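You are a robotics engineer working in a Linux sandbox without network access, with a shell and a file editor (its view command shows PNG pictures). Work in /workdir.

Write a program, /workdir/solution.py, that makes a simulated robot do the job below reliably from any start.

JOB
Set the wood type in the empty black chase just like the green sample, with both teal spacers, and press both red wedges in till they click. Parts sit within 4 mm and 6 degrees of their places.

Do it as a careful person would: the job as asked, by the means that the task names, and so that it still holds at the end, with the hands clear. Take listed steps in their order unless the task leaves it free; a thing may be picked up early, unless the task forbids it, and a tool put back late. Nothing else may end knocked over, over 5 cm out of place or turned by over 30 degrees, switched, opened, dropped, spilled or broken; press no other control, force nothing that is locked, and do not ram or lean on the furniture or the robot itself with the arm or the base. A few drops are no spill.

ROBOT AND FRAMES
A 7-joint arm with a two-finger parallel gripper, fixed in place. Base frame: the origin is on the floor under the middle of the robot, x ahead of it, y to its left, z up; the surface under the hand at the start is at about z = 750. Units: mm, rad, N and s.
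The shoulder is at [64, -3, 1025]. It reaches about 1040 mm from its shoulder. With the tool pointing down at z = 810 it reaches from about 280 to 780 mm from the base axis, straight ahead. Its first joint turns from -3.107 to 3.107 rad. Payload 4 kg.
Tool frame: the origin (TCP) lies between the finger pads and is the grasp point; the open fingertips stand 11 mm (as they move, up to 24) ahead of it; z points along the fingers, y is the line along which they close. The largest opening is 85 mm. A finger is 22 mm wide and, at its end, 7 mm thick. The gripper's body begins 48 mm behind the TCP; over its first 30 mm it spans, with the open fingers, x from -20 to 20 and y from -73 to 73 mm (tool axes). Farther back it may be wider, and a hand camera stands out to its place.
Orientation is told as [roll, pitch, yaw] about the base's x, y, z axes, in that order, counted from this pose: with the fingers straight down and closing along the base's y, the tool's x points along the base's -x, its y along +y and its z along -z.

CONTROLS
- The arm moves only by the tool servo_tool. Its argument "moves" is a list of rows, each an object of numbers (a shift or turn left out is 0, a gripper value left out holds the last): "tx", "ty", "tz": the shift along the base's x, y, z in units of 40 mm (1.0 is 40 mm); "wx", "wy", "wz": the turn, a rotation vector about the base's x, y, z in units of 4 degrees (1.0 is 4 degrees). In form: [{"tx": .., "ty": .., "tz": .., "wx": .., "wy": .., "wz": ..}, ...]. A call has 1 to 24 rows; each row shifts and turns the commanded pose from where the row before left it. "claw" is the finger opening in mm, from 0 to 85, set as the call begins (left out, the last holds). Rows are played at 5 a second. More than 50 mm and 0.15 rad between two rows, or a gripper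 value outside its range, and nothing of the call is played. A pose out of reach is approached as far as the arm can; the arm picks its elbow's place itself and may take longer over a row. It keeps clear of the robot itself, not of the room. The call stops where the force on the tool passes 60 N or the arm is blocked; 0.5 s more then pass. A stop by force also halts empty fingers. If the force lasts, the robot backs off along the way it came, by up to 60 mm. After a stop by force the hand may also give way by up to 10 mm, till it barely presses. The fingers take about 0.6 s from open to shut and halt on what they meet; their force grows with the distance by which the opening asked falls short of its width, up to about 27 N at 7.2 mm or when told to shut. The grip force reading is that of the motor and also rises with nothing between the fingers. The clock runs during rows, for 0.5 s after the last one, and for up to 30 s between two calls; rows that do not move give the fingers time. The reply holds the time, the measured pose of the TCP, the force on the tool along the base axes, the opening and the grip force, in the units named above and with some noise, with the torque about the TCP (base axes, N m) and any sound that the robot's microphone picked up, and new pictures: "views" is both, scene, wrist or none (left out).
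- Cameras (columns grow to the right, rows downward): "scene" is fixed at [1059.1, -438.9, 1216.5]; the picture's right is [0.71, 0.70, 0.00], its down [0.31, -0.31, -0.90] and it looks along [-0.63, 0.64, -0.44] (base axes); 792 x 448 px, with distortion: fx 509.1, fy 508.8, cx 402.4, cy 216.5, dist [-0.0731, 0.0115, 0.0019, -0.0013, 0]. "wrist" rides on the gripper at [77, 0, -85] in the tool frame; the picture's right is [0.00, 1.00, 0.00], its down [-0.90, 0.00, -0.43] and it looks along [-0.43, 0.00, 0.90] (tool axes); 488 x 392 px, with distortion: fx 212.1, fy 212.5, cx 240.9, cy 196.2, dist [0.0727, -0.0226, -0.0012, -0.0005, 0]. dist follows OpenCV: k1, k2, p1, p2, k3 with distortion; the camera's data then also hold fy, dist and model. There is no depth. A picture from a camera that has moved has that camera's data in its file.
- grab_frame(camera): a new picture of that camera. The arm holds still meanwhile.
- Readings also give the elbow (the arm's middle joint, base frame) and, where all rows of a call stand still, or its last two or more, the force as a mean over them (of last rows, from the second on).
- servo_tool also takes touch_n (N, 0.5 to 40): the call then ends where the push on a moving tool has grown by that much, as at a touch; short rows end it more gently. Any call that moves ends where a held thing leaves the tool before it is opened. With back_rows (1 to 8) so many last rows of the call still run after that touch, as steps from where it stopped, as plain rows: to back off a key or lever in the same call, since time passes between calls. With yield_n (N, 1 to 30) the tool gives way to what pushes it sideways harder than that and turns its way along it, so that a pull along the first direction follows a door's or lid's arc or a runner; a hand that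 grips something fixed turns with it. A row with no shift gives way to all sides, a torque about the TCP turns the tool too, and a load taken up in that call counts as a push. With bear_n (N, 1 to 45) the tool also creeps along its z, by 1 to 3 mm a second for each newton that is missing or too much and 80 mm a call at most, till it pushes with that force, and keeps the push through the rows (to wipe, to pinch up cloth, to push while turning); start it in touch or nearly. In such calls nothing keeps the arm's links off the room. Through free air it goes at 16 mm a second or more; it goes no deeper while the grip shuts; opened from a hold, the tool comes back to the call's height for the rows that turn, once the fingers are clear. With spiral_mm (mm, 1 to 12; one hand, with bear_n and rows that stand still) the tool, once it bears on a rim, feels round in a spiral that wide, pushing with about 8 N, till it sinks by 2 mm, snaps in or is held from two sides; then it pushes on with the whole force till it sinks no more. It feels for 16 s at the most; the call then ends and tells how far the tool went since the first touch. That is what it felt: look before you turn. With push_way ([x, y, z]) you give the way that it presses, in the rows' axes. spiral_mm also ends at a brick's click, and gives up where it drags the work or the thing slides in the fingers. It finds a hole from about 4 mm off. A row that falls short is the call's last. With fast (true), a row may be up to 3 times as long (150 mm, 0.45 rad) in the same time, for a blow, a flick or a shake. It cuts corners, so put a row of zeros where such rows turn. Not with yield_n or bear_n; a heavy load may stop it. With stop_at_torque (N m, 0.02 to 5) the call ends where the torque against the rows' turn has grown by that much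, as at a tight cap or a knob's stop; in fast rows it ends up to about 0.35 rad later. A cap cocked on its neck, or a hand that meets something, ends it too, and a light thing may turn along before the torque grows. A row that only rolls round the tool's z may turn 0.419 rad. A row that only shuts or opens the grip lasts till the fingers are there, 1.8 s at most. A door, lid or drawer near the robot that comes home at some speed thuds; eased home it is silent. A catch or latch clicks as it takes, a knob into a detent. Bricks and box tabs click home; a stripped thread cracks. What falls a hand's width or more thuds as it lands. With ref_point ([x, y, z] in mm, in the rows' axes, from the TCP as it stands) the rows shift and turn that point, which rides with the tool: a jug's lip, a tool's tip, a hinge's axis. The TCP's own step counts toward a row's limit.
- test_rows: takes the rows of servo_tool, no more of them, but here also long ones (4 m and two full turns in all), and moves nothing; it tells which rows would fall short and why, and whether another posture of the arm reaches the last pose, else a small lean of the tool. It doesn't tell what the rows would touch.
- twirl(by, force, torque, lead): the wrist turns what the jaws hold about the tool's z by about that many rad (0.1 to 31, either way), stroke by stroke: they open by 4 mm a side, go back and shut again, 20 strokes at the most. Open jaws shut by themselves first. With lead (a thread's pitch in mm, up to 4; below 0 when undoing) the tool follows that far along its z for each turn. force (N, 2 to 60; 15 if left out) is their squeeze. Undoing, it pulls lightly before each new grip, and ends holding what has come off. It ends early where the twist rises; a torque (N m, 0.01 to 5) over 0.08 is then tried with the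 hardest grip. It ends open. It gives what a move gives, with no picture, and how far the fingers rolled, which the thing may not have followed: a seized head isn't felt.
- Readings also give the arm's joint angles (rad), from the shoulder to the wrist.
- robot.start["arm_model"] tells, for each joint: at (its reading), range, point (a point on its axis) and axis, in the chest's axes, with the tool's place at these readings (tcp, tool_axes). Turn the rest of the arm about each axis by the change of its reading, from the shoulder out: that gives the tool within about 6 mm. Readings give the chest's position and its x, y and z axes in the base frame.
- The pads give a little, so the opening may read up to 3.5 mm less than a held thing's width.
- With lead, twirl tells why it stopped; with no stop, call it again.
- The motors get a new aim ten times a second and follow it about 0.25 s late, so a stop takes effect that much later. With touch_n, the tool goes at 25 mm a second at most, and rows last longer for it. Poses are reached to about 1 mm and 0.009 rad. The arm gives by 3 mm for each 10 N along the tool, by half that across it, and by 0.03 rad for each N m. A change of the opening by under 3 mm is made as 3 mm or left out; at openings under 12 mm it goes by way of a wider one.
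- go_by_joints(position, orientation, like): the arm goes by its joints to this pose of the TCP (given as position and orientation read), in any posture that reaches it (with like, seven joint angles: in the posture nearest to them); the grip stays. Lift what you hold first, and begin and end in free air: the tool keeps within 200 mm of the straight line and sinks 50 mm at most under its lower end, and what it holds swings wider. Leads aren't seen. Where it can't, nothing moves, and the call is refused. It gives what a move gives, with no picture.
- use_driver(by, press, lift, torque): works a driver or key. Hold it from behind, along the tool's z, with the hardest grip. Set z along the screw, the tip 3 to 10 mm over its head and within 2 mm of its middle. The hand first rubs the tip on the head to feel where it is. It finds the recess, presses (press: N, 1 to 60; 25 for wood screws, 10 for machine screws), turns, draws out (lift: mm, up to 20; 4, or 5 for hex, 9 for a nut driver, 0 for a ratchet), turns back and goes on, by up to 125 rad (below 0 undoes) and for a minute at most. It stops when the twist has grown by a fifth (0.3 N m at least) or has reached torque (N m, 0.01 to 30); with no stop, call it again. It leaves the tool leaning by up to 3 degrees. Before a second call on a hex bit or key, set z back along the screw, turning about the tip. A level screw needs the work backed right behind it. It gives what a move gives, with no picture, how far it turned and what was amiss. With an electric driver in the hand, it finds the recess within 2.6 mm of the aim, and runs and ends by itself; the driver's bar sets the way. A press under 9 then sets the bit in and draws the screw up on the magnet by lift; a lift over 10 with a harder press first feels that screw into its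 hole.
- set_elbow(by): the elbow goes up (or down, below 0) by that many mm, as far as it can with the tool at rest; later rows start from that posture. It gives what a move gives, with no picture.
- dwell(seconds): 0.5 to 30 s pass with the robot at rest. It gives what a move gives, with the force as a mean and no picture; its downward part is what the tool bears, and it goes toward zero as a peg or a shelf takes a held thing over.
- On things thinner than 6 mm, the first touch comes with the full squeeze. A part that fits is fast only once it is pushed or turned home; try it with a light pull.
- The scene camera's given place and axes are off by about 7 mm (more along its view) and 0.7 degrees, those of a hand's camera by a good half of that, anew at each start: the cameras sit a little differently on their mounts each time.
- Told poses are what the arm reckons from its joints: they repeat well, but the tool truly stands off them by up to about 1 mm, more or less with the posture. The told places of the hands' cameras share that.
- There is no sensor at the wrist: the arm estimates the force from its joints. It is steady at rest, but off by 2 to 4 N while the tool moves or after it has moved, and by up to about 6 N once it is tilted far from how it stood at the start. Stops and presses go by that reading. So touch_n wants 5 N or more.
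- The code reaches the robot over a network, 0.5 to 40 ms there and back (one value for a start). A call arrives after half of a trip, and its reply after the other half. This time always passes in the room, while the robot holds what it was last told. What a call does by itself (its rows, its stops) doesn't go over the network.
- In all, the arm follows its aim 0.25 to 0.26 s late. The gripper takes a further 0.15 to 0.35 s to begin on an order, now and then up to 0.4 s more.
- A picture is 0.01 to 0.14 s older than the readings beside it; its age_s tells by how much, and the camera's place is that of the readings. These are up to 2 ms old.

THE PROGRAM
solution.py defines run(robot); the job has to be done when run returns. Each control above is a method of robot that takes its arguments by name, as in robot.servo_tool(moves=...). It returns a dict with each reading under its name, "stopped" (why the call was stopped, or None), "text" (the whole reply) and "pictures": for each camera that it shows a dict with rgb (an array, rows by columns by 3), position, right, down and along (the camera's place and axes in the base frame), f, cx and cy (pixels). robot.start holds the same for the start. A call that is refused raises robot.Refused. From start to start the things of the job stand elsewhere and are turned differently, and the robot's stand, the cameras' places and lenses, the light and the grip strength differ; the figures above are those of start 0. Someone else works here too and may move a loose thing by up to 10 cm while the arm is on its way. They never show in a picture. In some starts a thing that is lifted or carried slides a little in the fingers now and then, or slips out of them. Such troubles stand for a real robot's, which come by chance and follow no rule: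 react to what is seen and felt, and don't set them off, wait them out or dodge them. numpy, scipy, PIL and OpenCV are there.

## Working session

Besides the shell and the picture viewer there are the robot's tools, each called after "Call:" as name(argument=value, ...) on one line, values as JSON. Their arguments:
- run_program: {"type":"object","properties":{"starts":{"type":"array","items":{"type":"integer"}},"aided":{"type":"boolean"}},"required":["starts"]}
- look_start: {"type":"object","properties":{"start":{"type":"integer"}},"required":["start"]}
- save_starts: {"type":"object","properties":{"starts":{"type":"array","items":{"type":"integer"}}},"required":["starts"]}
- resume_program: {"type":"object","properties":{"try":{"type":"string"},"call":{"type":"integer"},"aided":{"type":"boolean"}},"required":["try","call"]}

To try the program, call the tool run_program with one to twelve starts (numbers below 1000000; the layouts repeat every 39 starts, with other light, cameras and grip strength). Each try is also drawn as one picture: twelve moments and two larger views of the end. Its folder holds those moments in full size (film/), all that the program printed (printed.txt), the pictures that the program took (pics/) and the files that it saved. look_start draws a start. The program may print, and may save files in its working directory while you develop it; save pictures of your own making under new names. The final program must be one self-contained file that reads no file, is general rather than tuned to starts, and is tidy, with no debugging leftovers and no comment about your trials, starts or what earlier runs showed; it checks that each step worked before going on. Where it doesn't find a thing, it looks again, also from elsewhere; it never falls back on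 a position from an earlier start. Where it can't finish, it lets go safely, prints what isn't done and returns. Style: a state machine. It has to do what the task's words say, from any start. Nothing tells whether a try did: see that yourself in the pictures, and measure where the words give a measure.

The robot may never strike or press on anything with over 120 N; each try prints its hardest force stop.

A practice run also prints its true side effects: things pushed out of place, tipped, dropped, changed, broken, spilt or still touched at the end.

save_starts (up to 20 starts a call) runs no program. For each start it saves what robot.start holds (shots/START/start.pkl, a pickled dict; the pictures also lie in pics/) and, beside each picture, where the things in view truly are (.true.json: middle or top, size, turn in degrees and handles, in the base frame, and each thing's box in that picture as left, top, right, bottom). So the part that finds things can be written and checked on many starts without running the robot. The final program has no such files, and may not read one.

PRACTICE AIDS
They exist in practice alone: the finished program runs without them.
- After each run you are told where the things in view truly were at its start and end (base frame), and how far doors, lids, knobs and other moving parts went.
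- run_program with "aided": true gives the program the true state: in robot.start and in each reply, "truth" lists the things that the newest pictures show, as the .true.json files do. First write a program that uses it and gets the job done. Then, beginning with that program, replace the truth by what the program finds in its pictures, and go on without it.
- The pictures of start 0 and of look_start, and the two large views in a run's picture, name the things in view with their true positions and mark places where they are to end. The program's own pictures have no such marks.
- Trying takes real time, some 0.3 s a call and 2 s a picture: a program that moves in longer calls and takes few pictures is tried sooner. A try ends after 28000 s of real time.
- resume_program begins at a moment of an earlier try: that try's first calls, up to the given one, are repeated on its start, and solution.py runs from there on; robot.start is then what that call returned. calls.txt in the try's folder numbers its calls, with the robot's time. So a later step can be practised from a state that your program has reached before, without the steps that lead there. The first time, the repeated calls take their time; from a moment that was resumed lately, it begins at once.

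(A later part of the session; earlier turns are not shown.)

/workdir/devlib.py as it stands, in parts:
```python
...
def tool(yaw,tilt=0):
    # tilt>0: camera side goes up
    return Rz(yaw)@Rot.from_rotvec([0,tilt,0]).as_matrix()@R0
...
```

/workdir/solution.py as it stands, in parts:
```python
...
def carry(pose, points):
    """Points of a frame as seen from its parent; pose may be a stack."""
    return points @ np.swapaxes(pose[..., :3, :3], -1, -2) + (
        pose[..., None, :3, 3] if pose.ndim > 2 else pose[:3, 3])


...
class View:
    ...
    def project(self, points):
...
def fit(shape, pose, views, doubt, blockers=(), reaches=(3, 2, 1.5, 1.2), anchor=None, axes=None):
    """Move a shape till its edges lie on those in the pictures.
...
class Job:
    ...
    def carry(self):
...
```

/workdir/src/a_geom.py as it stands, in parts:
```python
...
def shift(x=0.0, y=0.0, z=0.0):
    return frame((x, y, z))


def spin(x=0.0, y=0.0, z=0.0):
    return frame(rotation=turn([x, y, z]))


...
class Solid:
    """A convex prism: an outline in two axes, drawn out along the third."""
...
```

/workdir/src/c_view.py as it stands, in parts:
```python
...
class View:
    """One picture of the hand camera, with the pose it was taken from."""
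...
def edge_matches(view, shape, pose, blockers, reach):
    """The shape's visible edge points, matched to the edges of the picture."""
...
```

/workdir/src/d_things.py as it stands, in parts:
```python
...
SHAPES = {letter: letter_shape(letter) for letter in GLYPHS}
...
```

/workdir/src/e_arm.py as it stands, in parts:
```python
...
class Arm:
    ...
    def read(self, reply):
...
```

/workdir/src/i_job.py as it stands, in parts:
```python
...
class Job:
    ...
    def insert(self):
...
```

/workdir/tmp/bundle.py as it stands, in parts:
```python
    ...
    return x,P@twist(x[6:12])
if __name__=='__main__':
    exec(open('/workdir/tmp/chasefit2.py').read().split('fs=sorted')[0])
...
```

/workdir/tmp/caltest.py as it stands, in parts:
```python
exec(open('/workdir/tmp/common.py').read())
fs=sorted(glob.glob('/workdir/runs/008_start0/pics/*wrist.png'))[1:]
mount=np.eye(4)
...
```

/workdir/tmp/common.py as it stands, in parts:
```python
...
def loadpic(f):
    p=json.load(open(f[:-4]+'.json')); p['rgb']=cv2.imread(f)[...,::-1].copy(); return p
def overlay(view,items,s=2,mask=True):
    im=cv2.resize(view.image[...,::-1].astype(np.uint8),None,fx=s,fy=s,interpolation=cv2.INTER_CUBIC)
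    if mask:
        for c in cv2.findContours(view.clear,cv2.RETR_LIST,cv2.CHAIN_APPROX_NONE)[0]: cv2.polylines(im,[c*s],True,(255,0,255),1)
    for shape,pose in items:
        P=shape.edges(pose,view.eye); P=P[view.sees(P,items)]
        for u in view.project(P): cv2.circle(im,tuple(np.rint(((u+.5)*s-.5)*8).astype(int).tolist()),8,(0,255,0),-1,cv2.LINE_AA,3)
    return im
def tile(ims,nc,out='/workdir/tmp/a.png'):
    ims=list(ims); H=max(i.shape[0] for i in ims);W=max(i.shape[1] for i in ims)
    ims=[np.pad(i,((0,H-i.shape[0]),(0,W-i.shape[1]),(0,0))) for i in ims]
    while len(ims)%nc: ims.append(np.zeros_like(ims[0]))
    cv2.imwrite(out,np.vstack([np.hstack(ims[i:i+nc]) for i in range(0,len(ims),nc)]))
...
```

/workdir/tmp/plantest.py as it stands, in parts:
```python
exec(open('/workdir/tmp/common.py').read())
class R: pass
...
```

```bash
cd /workdir && grep -v '^spot\|^snap\|^==' runs/013_start41/debug.txt | head -64 | cut -c1-200; echo ...; grep -v '^spot\|^snap\|^== [acgv]' runs/013_start41/debug.txt | tail -92 | cut -c1-200
```

```text
mount [-1.3 1.0 -4.3 0.2 -0.1 -0.2] [574.0 278.5 750.0 0.0 -0.0 -63.3]
row {'S': np.float64(-92.4), 'N': np.float64(-65.1), 'E': np.float64(-39.2), 'D': np.float64(-14.7), 'R': np.float64(11.9), 'A': np.float64(41.3), 'G': np.float64(72.1), 'block': np.float64(96.6)}
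measure S 1 sup 0.99 189 worst 0.99 col 1.00 d [1.6 1.5 -2.0 0.3 -1.4 -0.2]
ends S [(np.float64(0.989), 189), (np.float64(0.791), 191)]
plan 0.00 True 58.00 [0.0 0.0 34.0 0.0 0.0 0.0] [544.9 368.3 755.0 -0.0 0.0 -1.1]
measure S 2 sup 0.87 430 worst 0.88 col 1.00 d [-0.9 -1.0 2.3 -2.4 2.4 -0.5]
grip 42.00 [-0.3 0.7 -0.5 -0.1 0.2 -0.1] [1.7 2.3 1.9]
in_hand S 0.85 190 [0.1 0.6 0.9 -0.1 -1.8 -0.3] [0.2 0.1 0.3 0.4 0.3 0.3]
chase 0.94 168 [1.0 0.1 -0.6 0.1 -0.1 0.1]
drop 0.81
leg [2.8 -2.8 1.5 0.1 -0.1 0.0] [-0.2 -0.3 -0.5] None [0.9 1.5 3.4]
leg [-0.2 0.5 1.0 -0.4 -0.1 0.0] [0.2 0.7 -0.0] None [0.7 -0.9 3.1]
chase 0.93 233 [-0.1 -0.1 -0.6 0.1 -0.1 -0.0]
measure S 1 sup 0.97 198 worst 0.97 col 1.00 d [-0.0 -0.2 -1.0 -0.1 0.6 -0.4]
seat S [0.1 -0.1 -0.1 -0.2 0.8 -0.3]
measure N 1 sup 1.00 240 worst 1.00 col 1.00 d [0.1 1.3 0.7 2.3 -0.4 0.1]
plan 0.00 True 58.00 [0.0 0.0 34.0 0.0 0.0 0.0] [557.4 343.2 755.0 -0.0 -0.0 -1.1]
measure N 2 sup 0.98 532 worst 0.96 col 1.00 d [0.1 -0.1 0.4 -0.3 -0.4 -0.1]
grip 42.40 [0.2 -0.4 -0.2 -0.2 0.1 0.2] [0.9 1.7 2.2]
in_hand N 0.78 254 [0.4 0.3 0.3 -0.1 0.6 1.1] [0.2 0.1 0.3 0.4 0.3 0.3]
chase 0.90 198 [0.2 0.1 -0.8 0.2 -0.0 0.1]
drop 1.16
leg [2.7 -3.1 2.1 0.0 -0.0 0.1] [-0.1 -0.6 -1.0] None [0.3 1.8 0.6]
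leg [-0.3 -0.0 1.1 0.1 0.2 -0.1] [0.2 -0.1 0.0] None [-1.3 -0.5 1.5]
chase 0.95 278 [-0.3 0.1 -0.6 0.2 -0.1 -0.0]
measure N 1 sup 0.93 240 worst 0.92 col 1.00 d [-1.0 -0.4 0.8 -1.5 -1.0 -0.2]
seat N [-0.7 -0.5 1.4 -1.7 -0.9 -0.2]
measure E 1 sup 1.00 188 worst 1.00 col 1.00 d [-0.8 1.0 -1.0 1.0 0.5 0.2]
plan 0.13 True 58.00 [2.2 0.0 34.0 0.0 0.0 0.0] [569.0 320.3 755.0 0.0 -0.0 -1.1]
measure E 2 sup 0.89 424 worst 0.97 col 1.00 d [0.5 -0.2 0.5 0.1 -0.8 -0.2]
grip 42.00 [0.1 0.2 -0.4 0.0 0.3 -0.1] [1.1 2.2 2.7]
in_hand E 0.71 208 [0.6 0.6 0.9 -0.2 0.5 0.2] [0.2 0.1 0.3 0.4 0.4 0.3]
chase 0.94 246 [-0.3 0.3 -0.1 0.2 0.1 -0.1]
drop 0.62
leg [2.4 -2.5 0.6 0.3 0.2 0.4] [-0.0 -0.1 0.4] None [0.8 2.3 1.0]
leg [0.4 0.3 1.0 0.3 -0.3 -0.0] [-0.2 0.1 0.0] None [-0.3 0.2 0.3]
chase 0.98 329 [0.6 -0.2 -1.0 0.1 0.0 0.1]
measure E 1 sup 0.96 185 worst 0.95 col 1.00 d [1.4 -0.5 0.8 -0.4 -2.9 1.1]
seat E [0.9 -0.1 1.7 -0.5 -3.0 1.0]
measure D 1 sup 0.99 210 worst 0.98 col 1.00 d [2.6 -1.3 -1.1 -0.1 -4.5 0.1]
plan 0.00 True 58.00 [0.0 0.0 34.0 0.0 0.0 0.0] [580.1 298.2 755.0 0.0 -0.0 -1.1]
measure D 2 sup 0.88 472 worst 0.80 col 1.00 d [-0.4 -0.1 0.7 0.1 1.2 0.0]
grip 42.00 [0.1 0.6 0.4 -0.1 0.0 -0.0] [0.7 1.3 1.0]
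in_hand D 0.69 225 [-0.1 0.7 -0.1 -0.3 0.9 0.3] [0.2 0.1 0.3 0.4 0.3 0.4]
chase 0.99 300 [-0.7 0.3 -0.5 0.1 -0.2 0.0]
drop 1.71
leg [3.9 -3.6 2.0 0.0 -0.0 -0.2] [-0.5 -1.2 -0.2] None [-0.5 1.9 2.0]
leg [0.9 -0.3 2.4 0.2 -0.3 0.2] [-0.7 -0.4 -0.6] None [-0.2 -0.7 3.1]
chase 0.97 393 [0.6 -0.2 -1.0 0.1 -0.0 -0.1]
measure D 1 sup 0.99 177 worst 0.99 col 1.00 d [0.2 -0.3 -0.2 0.1 -1.7 -0.4]
seat D [-0.4 -0.1 0.8 -0.0 -1.7 -0.4]
measure R 1 sup 1.00 263 worst 1.00 col 1.00 d [0.4 -0.8 -0.9 -0.0 -3.8 0.2]
plan 0.00 True 58.00 [0.0 0.0 34.0 0.0 0.0 0.0] [592.1 274.2 755.0 -0.0 0.0 -1.1]
measure R 2 sup 0.94 526 worst 0.87 col 1.00 d [0.1 -0.3 1.6 -0.5 0.1 -0.1]
grip 42.00 [-0.1 -0.0 -0.6 0.0 -0.3 0.3] [0.6 1.4 1.3]
in_hand R 0.72 217 [-0.1 0.6 1.7 -0.3 3.8 0.5] [0.2 0.1 0.3 0.5 0.3 0.4]
chase 0.99 303 [-0.3 0.3 0.2 0.1 0.3 -0.1]
drop 0.47
leg [2.1 -2.8 1.0 0.1 -0.1 0.0] [0.5 -0.3 -0.1] None [0.3 1.4 2.8]
leg [0.4 -0.6 0.3 0.1 -0.1 0.0] [-0.3 -0.6 0.7] None [-0.2 1.2 1.5]
chase 0.97 353 [-0.4 0.1 0.0 0.1 0.3 0.0]
measure R 1 sup 0.98 187 worst 0.98 col 1.00 d [0.1 -0.6 0.4 0.1 -3.2 0.6]
seat R [0.5 -0.7 0.4 0.0 -3.5 0.6]
measure A 1 sup 1.00 205 worst 1.00 col 1.00 d [0.2 -0.3 -1.0 0.1 -1.0 0.2]
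...
== locate wedge
measure wedge 1 sup 1.00 160 worst 1.00 col 1.00 d [1.2 -3.3 -0.1 -2.8 -0.5 1.7]
measure wedge 3 sup 0.90 349 worst 0.91 col 0.99 d [0.4 3.1 0.2 0.8 -0.8 -2.1]
ends wedge [(np.float64(0.911), 350), (np.float64(0.812), 351)]
plan -2.52 False 56.00 [0.0 20.6 11.5 -1.2 -1.2 -1.2] [369.7 424.3 755.9 1.6 0.2 0.2]
measure wedge 4 sup 0.91 501 worst 0.94 col 1.00 d [-0.1 -0.0 -0.1 0.4 -0.2 -0.1]
grip 40.10 [-1.1 -0.3 -0.4 0.3 -0.3 -0.1] [-0.8 1.1 1.5]
== inspect wedge
in_hand wedge 0.97 111 [2.2 0.3 1.2 0.1 1.2 -0.1] [0.2 0.1 0.3 0.6 0.6 0.5]
== set_down wedge
set_down [0.1 -0.6 0.2 -0.0 -0.1 0.1] None [0.2 -0.2 2.8]
== locate wedge
measure wedge 1 sup 0.94 160 worst 0.93 col 1.00 d [-0.7 -2.4 -0.9 -3.7 0.6 -1.7]
measure wedge 3 sup 0.93 395 worst 0.85 col 1.00 d [0.2 2.2 -0.0 2.2 -0.4 1.9]
ends wedge [(np.float64(0.937), 397), (np.float64(0.814), 398)]
plan -2.91 False 56.00 [0.0 20.0 25.9 -0.6 -0.6 -1.5] [372.7 413.2 750.0 0.0 0.0 0.5]
measure wedge 4 sup 0.87 557 worst 0.79 col 1.00 d [-0.1 -0.2 0.0 -1.2 -0.1 0.0]
grip 40.10 [0.1 0.4 -0.3 -0.0 -0.0 0.0] [-0.5 -2.3 1.3]
== inspect wedge
in_hand wedge 0.99 109 [-3.0 0.4 3.5 0.3 4.2 -0.3] [0.3 0.2 0.3 0.6 0.4 0.5]
== set_down wedge
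set_down [0.2 0.3 -0.3 -0.0 0.3 -0.1] None [0.9 1.5 2.9]
== locate wedge
measure wedge 1 sup 0.99 94 worst 0.87 col 1.00 d [0.8 3.0 -6.6 -2.9 -0.7 -0.3]
measure wedge 3 sup 0.90 374 worst 0.88 col 0.99 d [-0.2 0.6 6.4 2.3 0.7 -0.9]
ends wedge [(np.float64(0.892), 369), (np.float64(0.558), 545)]
plan 0.00 True 56.00 [0.0 0.0 37.8 -0.0 -0.0 -1.6] [524.7 315.2 755.0 0.0 0.0 -1.1]
measure wedge 4 sup 0.91 526 worst 0.90 col 0.99 d [0.2 -0.0 -0.2 -0.2 -0.2 0.0]
grip 40.10 [0.3 -0.1 -0.3 0.1 0.0 0.4] [0.9 0.9 0.4]
== inspect wedge
in_hand wedge 1.00 109 [-2.4 -0.9 1.8 0.1 1.2 0.1] [0.3 0.2 0.4 0.6 0.3 0.5]
chase 0.88 226 [0.0 -0.8 -0.8 0.2 0.0 0.0]
== insert wedge
drop 4.30
leg [2.5 -0.9 12.6 -0.0 -8.7 0.1] [-0.9 -0.1 0.2] None [-1.0 3.2 3.8]
leg [0.6 0.0 12.8 -0.1 -8.7 0.1] [0.1 1.1 0.1] None [-0.8 -1.4 3.6]
leg [-0.7 -0.3 5.3 0.1 -0.2 -0.0] [-0.4 -0.4 -1.0] None [-2.1 -1.4 3.2]
leg [0.0 -0.5 3.9 -0.2 0.3 -0.2] [-0.4 0.2 0.4] None [-4.2 -0.0 3.3]
chase 0.94 298 [-0.0 0.3 -0.6 0.3 -0.3 0.1]
measure wedge 1 sup 1.00 93 worst 1.00 col 1.00 d [0.7 -1.2 0.0 -1.9 0.1 0.3]
seat wedge [0.7 -1.3 1.1 -2.3 0.4 0.2]
== locate wedge
measure wedge 1 sup 1.00 159 worst 1.00 col 1.00 d [1.1 -2.9 -0.0 -1.9 0.1 -0.0]
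measure wedge 3 sup 0.90 403 worst 0.96 col 1.00 d [0.1 4.8 0.4 0.4 -0.7 0.2]
ends wedge [(np.float64(0.861), 397), (np.float64(0.71), 396)]
plan -2.66 False 51.00 [0.0 20.6 25.1 -0.7 0.7 1.5] [372.7 413.2 750.0 0.0 0.0 0.8]
measure wedge 4 sup 0.88 555 worst 0.94 col 0.99 d [-0.1 -0.2 -0.0 -0.4 0.1 0.1]
grip 40.10 [-0.2 -0.7 -0.5 0.1 0.1 -0.1] [1.1 1.8 2.5]
== inspect wedge
in_hand wedge 1.00 71 [-4.8 0.1 9.5 0.1 15.1 -0.2] [0.5 0.6 0.8 0.7 0.9 0.5]
== set_down wedge
set_down [-0.2 -0.8 -0.8 -0.2 0.1 0.3] None [1.4 2.0 3.0]
== locate wedge
measure wedge 1 sup 0.94 145 worst 0.90 col 1.00 d [4.0 6.8 -3.0 -0.1 -6.8 1.1]
measure wedge 3 sup 0.93 380 worst 0.95 col 1.00 d [-2.0 -0.0 2.8 -0.3 6.9 0.9]
ends wedge [(np.float64(0.937), 380), (np.float64(0.609), 545)]
plan 0.00 True 56.00 [0.0 0.0 37.8 -0.0 -0.0 -1.6] [573.8 216.7 755.0 -0.0 0.0 -1.1]
measure wedge 4 sup 0.88 539 worst 0.83 col 1.00 d [0.4 -0.0 0.0 0.1 -0.7 0.1]
grip 40.10 [-0.1 -0.4 0.5 -0.1 0.0 -0.0] [-0.5 0.4 2.2]
== inspect wedge
in_hand wedge 1.00 108 [-2.7 -0.9 1.5 0.0 1.0 0.2] [0.3 0.2 0.4 0.7 0.3 0.5]
chase 0.78 263 [0.5 0.1 -0.6 0.2 -0.1 -0.2]
== insert wedge
drop 3.78
leg [3.2 -0.2 12.7 0.1 -9.0 -0.2] [-0.2 0.4 0.2] None [0.2 -0.5 4.2]
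leg [0.2 0.2 12.7 0.2 -8.5 0.2] [0.1 0.8 0.2] None [-0.2 -0.3 2.5]
leg [-0.7 -0.3 4.0 -0.1 -0.1 0.2] [-0.3 -0.4 -0.2] None [-0.2 -0.1 4.3]
leg [-0.7 -0.5 4.0 -0.3 0.1 -0.2] [-0.3 -0.6 -0.2] None [-1.5 -0.3 5.7]
chase 0.82 273 [0.3 0.3 -0.3 0.5 0.4 -0.0]
measure wedge 1 sup 1.00 92 worst 1.00 col 1.00 d [0.5 -1.4 -0.5 -1.9 0.1 -0.1]
seat wedge [0.1 -1.7 0.4 -2.4 -0.3 -0.1]
== press wedge
touch [-0.7 0.3 -0.3 0.0 -0.0 -0.1] None [1.9 1.9 5.8] False
press [-0.6 0.7 -0.2 -0.1 0.0 -0.1] None [1.1 1.4 9.0] False
press [-0.5 0.7 -0.2 -0.2 0.0 -0.1] None [1.6 1.2 10.5] False
press [-0.4 0.8 -0.1 -0.2 -0.1 -0.1] None [0.6 0.6 13.7] False
press [-0.1 1.1 -0.2 -0.2 -0.1 -0.1] None [0.2 0.4 15.3] False
press [0.1 1.2 -0.1 -0.2 -0.1 -0.1] None [-0.3 -0.1 17.0] False
press [-0.1 0.8 0.7 -0.2 -0.1 -0.0] None [-2.0 -3.1 19.1] False
press [-0.1 0.8 0.7 -0.3 -0.1 -0.0] None [-1.8 -3.0 20.3] False
press [-0.1 0.9 0.7 -0.3 -0.1 -0.0] None [-2.7 -3.8 23.5] False
press [-0.1 1.1 0.7 -0.3 -0.1 -0.0] None [-3.2 -4.0 25.1] False
press [-0.1 1.3 0.7 -0.3 -0.1 -0.0] None [-4.3 -4.9 28.5] False
press [-0.0 1.4 0.8 -0.4 -0.1 0.0] None [-4.8 -5.5 30.0] False
press [0.1 1.4 0.8 -0.4 -0.0 0.0] None [-5.9 -4.9 33.4] False
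press [0.2 1.5 0.8 -0.6 -0.0 0.0] None [-5.0 -4.7 34.2] False
press [0.2 1.7 0.8 -0.6 -0.1 0.0] None [-5.9 -5.4 37.7] False
press [0.2 2.0 0.8 -0.6 -0.1 -0.1] None [-6.4 -5.8 39.4] False
press [-0.1 2.2 1.0 -0.7 -0.1 -0.1] None [-7.3 -6.6 42.2] False
TROUBLE the wedge did not click
== recover wedge
== finish wedge
```

View /workdir/runs/013_start41/film.png

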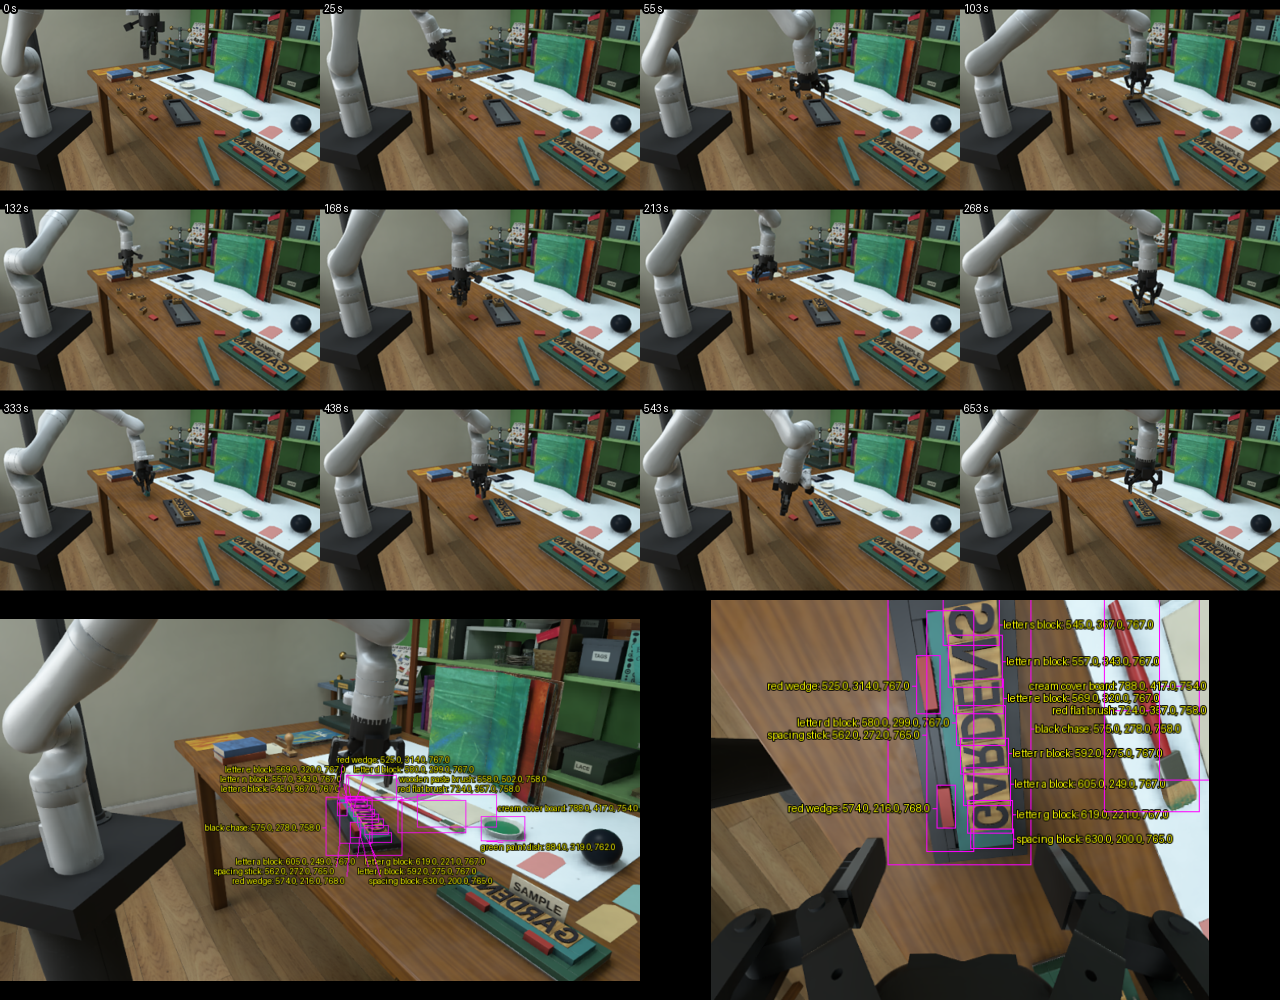

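```bash
cd /workdir && tail -24 runs/013_start41/calls.txt | head -8; cat > tmp/show.py <<'EOF'
exec(open('/workdir/tmp/common.py').read())
def states(d):
    S=[]
    with open(d+'/states.pkl','rb') as f:
        while True:
            try: S.append(pickle.load(f))
            except EOFError: break
    fs=sorted(glob.glob(d+'/pics/*wrist.png'),key=lambda f:int(os.path.basename(f).split('_')[0]))[1:]
    return S,fs
def getview(d,n):
    S,fs=states(d); s=S[n-1]
    return View(loadpic(fs[n-1]),s[2],s[3])
if __name__=='__main__':
    d=glob.glob('/workdir/runs/'+sys.argv[1])[0]; sc=float(sys.argv[2]); ov=int(sys.argv[3])
    S,fs=states(d); ims=[]
    for n in map(int,sys.argv[4:]):
        v=getview(d,n); th=S[min(n,len(S)-1) if ov==2 else n-1][4]
        im=overlay(v,[(SHAPES[k],P) for k,P,_ in th if P is not None] if ov else [],sc if sc!=int(sc) else int(sc),mask=False)
        cv2.putText(im,str(n),(5,20),0,.7,(0,255,255),2); ims.append(im)
    tile(ims,min(len(ims),max(1,int(1990/(488*sc)))))
EOF
grep -B3 'in_hand wedge' runs/013_start41/debug.txt | grep snap;  grep -B3 'in_hand wedge' runs/013_start59/debug.txt | grep snap; tail -12 runs/013_start59/debug.txt
```

```text
321 631.5 s servo_tool
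322 633.8 s servo_tool
323 634.5 s servo_tool
324 635.2 s servo_tool
325 636.0 s servo_tool
326 636.7 s servo_tool
327 637.4 s servo_tool
328 638.1 s servo_tool
snap 61 cpu 45.97
snap 66 cpu 48.65
snap 71 cpu 50.76
snap 77 cpu 53.65
snap 82 cpu 55.69
snap 58 cpu 41.60
snap 63 cpu 44.20
snap 68 cpu 46.81
snap 74 cpu 51.38
snap 79 cpu 54.05
snap 84 cpu 56.64
grip 40.00 [0.3 0.0 -0.5 0.0 0.2 -0.0] [0.1 -1.0 0.4]
== carry wedge
== inspect wedge
snap 84 cpu 56.64
in_hand wedge 0.97 119 [-0.7 1.1 2.4 -0.0 0.2 0.3] [0.3 0.1 0.5 0.7 0.3 0.5]
chase 0.93 224 [1.1 0.2 -0.8 0.5 -0.0 -0.1]
== insert wedge
drop 13.38
TROUBLE the wedge lies badly in the jaws
== recover wedge
== finish wedge
snap 85 cpu 57.05
```

```bash
cd /workdir && cat > tmp/w1.py <<'EOF'
exec(open('/workdir/tmp/show.py').read().split("if __name__")[0])
d='/workdir/runs/013_start41'
S,fs=states(d); ims=[]
for n in (61,66,67,68,69,71,72,82):
    v=getview(d,n); th=S[n][4]
    P=min([P for k,P,_ in th if k=='wedge'],key=lambda P:norm(P[:3,3]-v.tool[:3,3]))
    if n in (61,66,71,82):
        P=fit(SHAPES['wedge'],S[n-1][4][-1][1] if 0 else P,[v],[3]*3+[.1]*3).pose if 0 else P
    c=v.project(carry(P,SHAPES['wedge'].middle)) if n not in (61,66,71,82) else np.array([241,200.])
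    x,y=(c-[60,60]).round().astype(int)
    ims.append(cv2.resize(v.image[y:y+120,x:x+120,::-1].astype(np.uint8),None,fx=4,fy=4,interpolation=cv2.INTER_CUBIC))
tile(ims,4)
EOF
python tmp/w1.py
cat > /tmp/solution_click.py <<'EOF'
def run(robot):
    for i in range(9):
        r=robot.servo_tool(moves=[{'tz':-1.5/40}])
        extra={k:v for k,v in r.items() if k not in ('text','pictures','position','orientation','contact_force','torque','finger_gap','grasp_force','joint angles','elbow','chest position','chest axes','time','stopped')}
        print(r['position'][2],r['contact_force'][2],extra,[l for l in r['text'].split('\n') if l.split(':')[0] not in r or l.split(':')[0] in extra])
    robot.servo_tool(moves=[{'tz':1}]*2)
EOF
cp /tmp/solution_click.py solution.py
```

```text
(no output)
```

View /workdir/tmp/a.png

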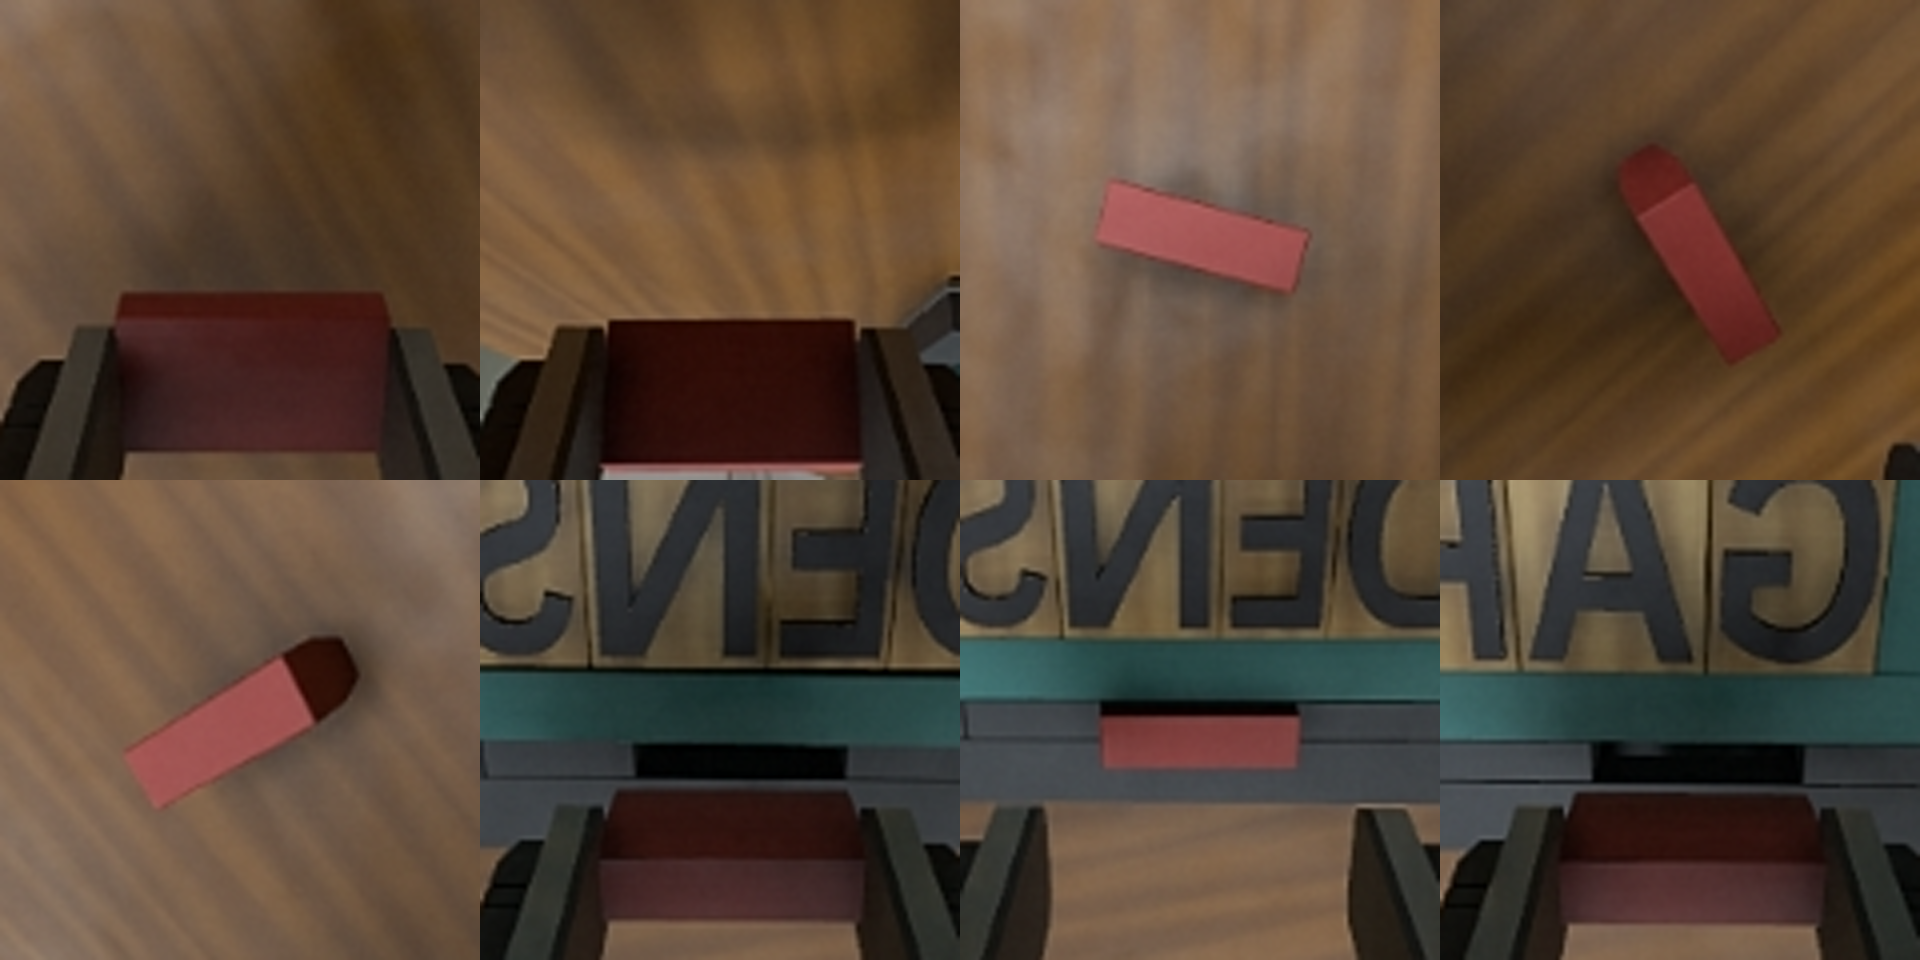

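Call:
resume_program(try="013_start41", call=322)

```text
start 41: the program ran to its end; ended at 641 s after 10 calls; force stops 0; side effects: none; picture: runs/014_start41/film.png
truly, at the start (base frame, mm): black chase middle [574.0, 278.0, 758.0], turned -63.0 degrees; letter d block middle [486.0, 422.0, 762.0], turned -34.0 degrees; letter g block middle [361.0, 368.0, 762.0], turned -29.0 degrees; letter s block middle [285.0, 518.0, 762.0], turned -111.0 degrees; letter a block middle [300.0, 388.0, 762.0], turned -132.0 degrees; letter n block middle [194.0, 613.0, 762.0], turned 4.0 degrees; letter e block middle [415.0, 237.0, 762.0], turned 170.0 degrees; letter r block middle [206.0, 436.0, 762.0], turned -152.0 degrees; spacing block middle [845.0, 156.0, 760.0], turned 130.0 degrees; spacing stick middle [713.0, -26.0, 760.0], turned 108.0 degrees; red wedge middle [475.0, 194.0, 756.0], turned 145.0 degrees; red wedge middle [750.0, 136.0, 756.0], turned -173.0 degrees; red flat brush middle [724.0, 357.0, 758.0], turned -41.0 degrees; wooden paste brush middle [558.0, 502.0, 758.0], turned -43.0 degrees
truly, at the end (base frame, mm): black chase middle [574.0, 278.0, 758.0], turned -63.0 degrees; letter d block middle [580.0, 299.0, 767.0], turned -63.0 degrees; letter g block middle [619.0, 221.0, 767.0], turned -63.0 degrees; letter s block middle [545.0, 367.0, 767.0], turned -63.0 degrees; letter a block middle [605.0, 249.0, 767.0], turned -63.0 degrees; letter n block middle [557.0, 343.0, 767.0], turned 117.0 degrees; letter e block middle [569.0, 320.0, 767.0], turned -63.0 degrees; letter r block middle [592.0, 275.0, 767.0], turned -63.0 degrees; spacing block middle [630.0, 200.0, 765.0], turned -63.0 degrees; spacing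 stick middle [562.0, 271.0, 765.0], turned 117.0 degrees; red wedge middle [574.0, 216.0, 768.0], turned -64.0 degrees; red wedge middle [525.0, 314.0, 767.0], turned -63.0 degrees; wooden paste brush middle [558.0, 502.0, 758.0], turned -43.0 degrees; red flat brush middle [724.0, 357.0, 758.0], turned -41.0 degrees; grey cover board middle [668.0, 527.0, 754.0], turned -42.0 degrees; cream cover board middle [788.0, 417.0, 754.0], turned -42.0 degrees
truly, parts that move: right table drawer slides from 0 (shut) to 320 (open) mm: 0 at the start, 0 to 0 on the way, 0 at the end; left table drawer slides from 0 (shut) to 320 (open) mm: 0 at the start, 0 to 0 on the way, 0 at the end
803.0 9.2 {"joints allow a turn about the tool's z of": [5.236, -2.269]} ["joints allow a turn about the tool's z of: [5.236, -2.269]"]
803.0 10.5 {"joints allow a turn about the tool's z of": [5.236, -2.269]} ["joints allow a turn about the tool's z of: [5.236, -2.269]"]
802.9 13.7 {"joints allow a turn about the tool's z of": [5.236, -2.269]} ["joints allow a turn about the tool's z of: [5.236, -2.269]"]
802.8 15.3 {"joints allow a turn about the tool's z of": [5.236, -2.269]} ["joints allow a turn about the tool's z of: [5.236, -2.269]"]
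802.7 17.0 {"joints allow a turn about the tool's z of": [5.236, -2.269]} ["joints allow a turn about the tool's z of: [5.236, -2.269]"]
801.7 18.8 {"joints allow a turn about the tool's z of": [5.236, -2.269], 'heard': 'snap'} ["joints allow a turn about the tool's z of: [5.236, -2.269]", 'heard: snap']
801.7 20.3 {"joints allow a turn about the tool's z of": [5.236, -2.269]} ["joints allow a turn about the tool's z of: [5.236, -2.269]"]
801.7 23.5 {"joints allow a turn about the tool's z of": [5.236, -2.269]} ["joints allow a turn about the tool's z of: [5.236, -2.269]"]
801.7 25.2 {"joints allow a turn about the tool's z of": [5.236, -2.269]} ["joints allow a turn about the tool's z of: [5.236, -2.269]"]
```

```bash
cd /workdir && grep '^seat\|^drop\|^in_hand\|^plan\|^ends' runs/013_start59/debug.txt | cut -c1-150; cat > tmp/dims.py <<'EOF'
exec(open('/workdir/tmp/show.py').read().split("if __name__")[0])
def wshape(d):
    L,T,H,t,h=d
    body=Solid([(-t/2,0),(t/2,0),(T/2,h),(T/2,H),(-T/2,H),(-T/2,h)],-L/2,L/2,axis=0)
    a=[(-t/2,0),(t/2,0),(T/2,h),(T/2,H),(-T/2,H),(-T/2,h)]
    n,f=(np.insert(np.array(a),0,e,axis=1) for e in (-L/2,L/2))
    return body,[l for i,l in enumerate(body.lines) if i not in (14,17)]
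d0=np.array([40,11.7,23,7.5,9.])
cnt=[max(1,int(round(norm(b-a)/1.2))) for a,b in wshape(d0)[1]]
def pts(d): return np.array([a+(b-a)*(k+.5)/c for (a,b),c in zip(wshape(d)[1],cnt) for k in range(c)])
sh=SHAPES['wedge']; assert np.allclose(pts(d0),sh.points)
M=[];PP=[]
for d in sorted(glob.glob('/workdir/runs/013_*')):
    S,fs=states(d); lines=open(d+'/debug.txt').read().split('\n'); n=0
    for l in lines:
        if l.startswith('snap'): n=int(l.split()[1])
        if l.startswith('measure wedge 4'):
            V=[getview(d,k) for k in range(n-3,n+1)]
            P=min([P for k,P,_ in S[n-1][4] if k=='wedge'],key=lambda P:norm(P[:3,3]-V[-1].tool[:3,3]))
            for v in V:
                F=fit(sh,P,[v],[1,1,.1,.002,.002,.02])
                p,nr,off,w=edge_matches(v,sh,F.pose,(),1.2)
                idx=cKDTree(carry(F.pose,sh.points)).query(p)[1]
                M.append((v,F.pose,idx,nr,np.sqrt(w),v.project(p)+nr*off[:,None]))
def res(x):
    Q=pts(x[:5]); out=[]
    for i,(v,P,idx,nr,w,sp) in enumerate(M):
        e=x[6+4*i:10+4*i]
        out.append(((v.project(carry(shift(*e[:3])@P@spin(z=0),Q[idx]))-sp)*nr).sum(1)*w); out.append(e[2:3]*8);out.append(e[3:4])
    return np.concatenate(out)
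r=least_squares(res,np.r_[d0,0,np.zeros(4*len(M))],loss='cauchy',f_scale=.4,max_nfev=15); print(len(M),r.x[:5])
EOF
python tmp/dims.py
```

```text
ends S [(np.float64(0.981), 207), (np.float64(0.714), 199)]
plan 0.00 True 58.00 [0.0 0.0 34.0 0.0 0.0 3.1] [595.0 231.7 755.0 0.0 -0.0 -0.9]
in_hand S 0.90 187 [-0.3 -0.2 -0.7 -0.1 -0.4 0.8] [0.2 0.1 0.3 0.5 0.4 0.4]
drop 2.03
seat S [0.6 0.2 -0.7 1.5 1.9 -0.4]
plan 0.00 True 58.00 [0.0 0.0 34.0 0.0 0.0 3.1] [612.3 210.7 755.0 -0.0 0.0 -0.9]
in_hand N 0.60 256 [1.0 -0.3 0.2 0.1 -0.9 0.3] [0.2 0.1 0.3 0.4 0.3 0.3]
drop 1.38
seat N [0.9 -0.4 -1.2 0.2 1.2 0.2]
plan 0.24 True 58.00 [4.0 0.0 34.0 0.0 0.0 0.0] [629.1 191.1 755.0 0.0 0.0 -0.9]
in_hand E 0.92 212 [-1.1 0.8 0.8 -1.0 -5.7 0.1] [0.2 0.1 0.3 0.3 0.3 0.3]
drop 2.42
seat E [-1.6 0.1 1.3 -0.3 1.7 -0.6]
plan 0.00 True 58.00 [0.0 0.0 34.0 0.0 0.0 0.0] [645.3 171.7 755.0 -0.0 -0.0 -0.9]
in_hand D 0.74 227 [-0.5 0.7 0.4 -0.0 -2.1 0.2] [0.2 0.1 0.4 0.5 0.4 0.4]
drop 1.29
seat D [-0.4 -0.3 0.9 0.1 0.9 -0.6]
plan 0.00 True 58.00 [0.0 0.0 34.0 0.0 0.0 3.1] [662.3 151.9 755.0 -0.0 -0.0 -0.9]
in_hand R 0.83 212 [-0.4 -0.3 0.9 -0.1 -1.3 0.8] [0.2 0.1 0.3 0.5 0.3 0.4]
drop 0.66
seat R [-0.4 -0.1 -1.1 0.6 2.1 -0.9]
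plan 0.00 True 58.00 [0.0 0.0 34.0 0.0 0.0 0.0] [681.0 129.6 755.0 -0.0 -0.0 -0.9]
in_hand A 0.93 222 [-0.6 0.8 0.8 0.0 -0.9 0.1] [0.2 0.1 0.3 0.4 0.3 0.3]
drop 0.63
seat A [0.0 -0.9 1.4 0.2 -1.3 0.1]
plan 0.00 True 58.00 [0.0 0.0 34.0 0.0 0.0 0.0] [700.5 106.3 755.0 0.0 0.0 -0.9]
in_hand G 0.82 231 [-2.2 0.7 1.2 0.1 -0.0 -0.0] [0.2 0.1 0.3 0.4 0.3 0.4]
drop 0.07
seat G [-0.8 0.1 0.9 -0.5 0.5 -0.0]
plan 0.32 True 58.00 [-4.0 0.0 34.0 0.0 0.0 3.1] [716.3 87.6 755.0 -0.0 -0.0 2.3]
in_hand block 0.98 109 [-1.4 0.0 0.9 0.7 -1.8 -0.6] [0.2 0.1 0.4 0.6 0.4 0.4]
drop 1.19
seat block [-0.5 -0.0 1.1 0.5 -0.3 -0.8]
plan 0.05 True 29.80 [-10.0 0.0 39.2 0.0 0.0 0.0] [634.4 141.6 755.0 -0.0 -0.0 2.3]
in_hand stick 0.98 134 [0.1 -0.4 2.5 -0.3 0.9 0.3] [0.1 0.1 1.2 0.3 0.9 0.1]
drop 6.28
seat stick [0.9 -1.9 5.5 -0.4 -3.0 0.7]
ends wedge [(np.float64(0.809), 435), (np.float64(0.909), 439)]
plan -1.88 False 39.00 [4.3 -24.3 11.5 1.6 0.2 0.2] [462.9 313.1 755.9 -1.2 1.2 -1.2]
in_hand wedge 0.94 86 [-5.6 0.4 7.7 -0.5 -11.8 0.7] [0.2 0.3 0.4 0.7 0.7 0.5]
ends wedge [(np.float64(0.906), 448), (np.float64(0.791), 397)]
plan -2.84 False 56.00 [0.0 -20.6 25.1 0.7 0.7 -1.5] [474.4 313.1 750.0 0.0 0.0 0.8]
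in_hand wedge 0.75 102 [-2.7 -0.1 -1.6 -0.0 -4.0 -0.1] [0.6 0.3 1.0 0.7 0.8 0.5]
ends wedge [(np.float64(0.822), 377), (np.float64(0.561), 545)]
plan 0.57 True 56.00 [0.0 -2.0 38.7 0.1 0.1 -1.6] [588.1 176.2 755.0 -0.0 0.0 -0.9]
in_hand wedge 0.87 117 [-1.0 0.9 5.9 -0.1 2.7 -0.2] [0.4 0.2 0.6 0.7 0.4 0.5]
drop 2.85
seat wedge [0.0 -0.6 1.1 -2.3 -0.0 0.3]
ends wedge [(np.float64(0.947), 396), (np.float64(0.861), 396)]
plan -2.69 False 56.00 [0.0 20.6 11.5 -1.2 -1.2 -1.2] [474.4 324.6 755.9 1.6 0.0 0.0]
in_hand wedge 1.00 95 [-2.2 0.0 -0.3 -0.0 -30.9 0.1] [0.3 1.0 0.4 0.7 0.7 0.5]
ends wedge [(np.float64(0.824), 397), (np.float64(0.739), 403)]
plan -2.94 False 56.00 [0.0 20.0 25.9 -0.6 -0.6 -1.5] [474.4 313.1 750.0 0.0 0.0 0.3]
in_hand wedge 0.94 98 [-1.5 0.5 1.7 -0.1 -4.3 -0.3] [0.3 0.4 0.4 0.7 0.4 0.5]
ends wedge [(np.float64(0.883), 368), (np.float64(0.536), 545)]
plan 0.58 True 56.00 [0.0 -6.5 37.8 -0.0 -0.0 -1.6] [657.8 91.0 755.0 -0.0 0.0 -0.9]
in_hand wedge 0.97 119 [-0.7 1.1 2.4 -0.0 0.2 0.3] [0.3 0.1 0.5 0.7 0.3 0.5]
drop 13.38
44 [39.713 11.48  22.687  7.346  9.922]
```

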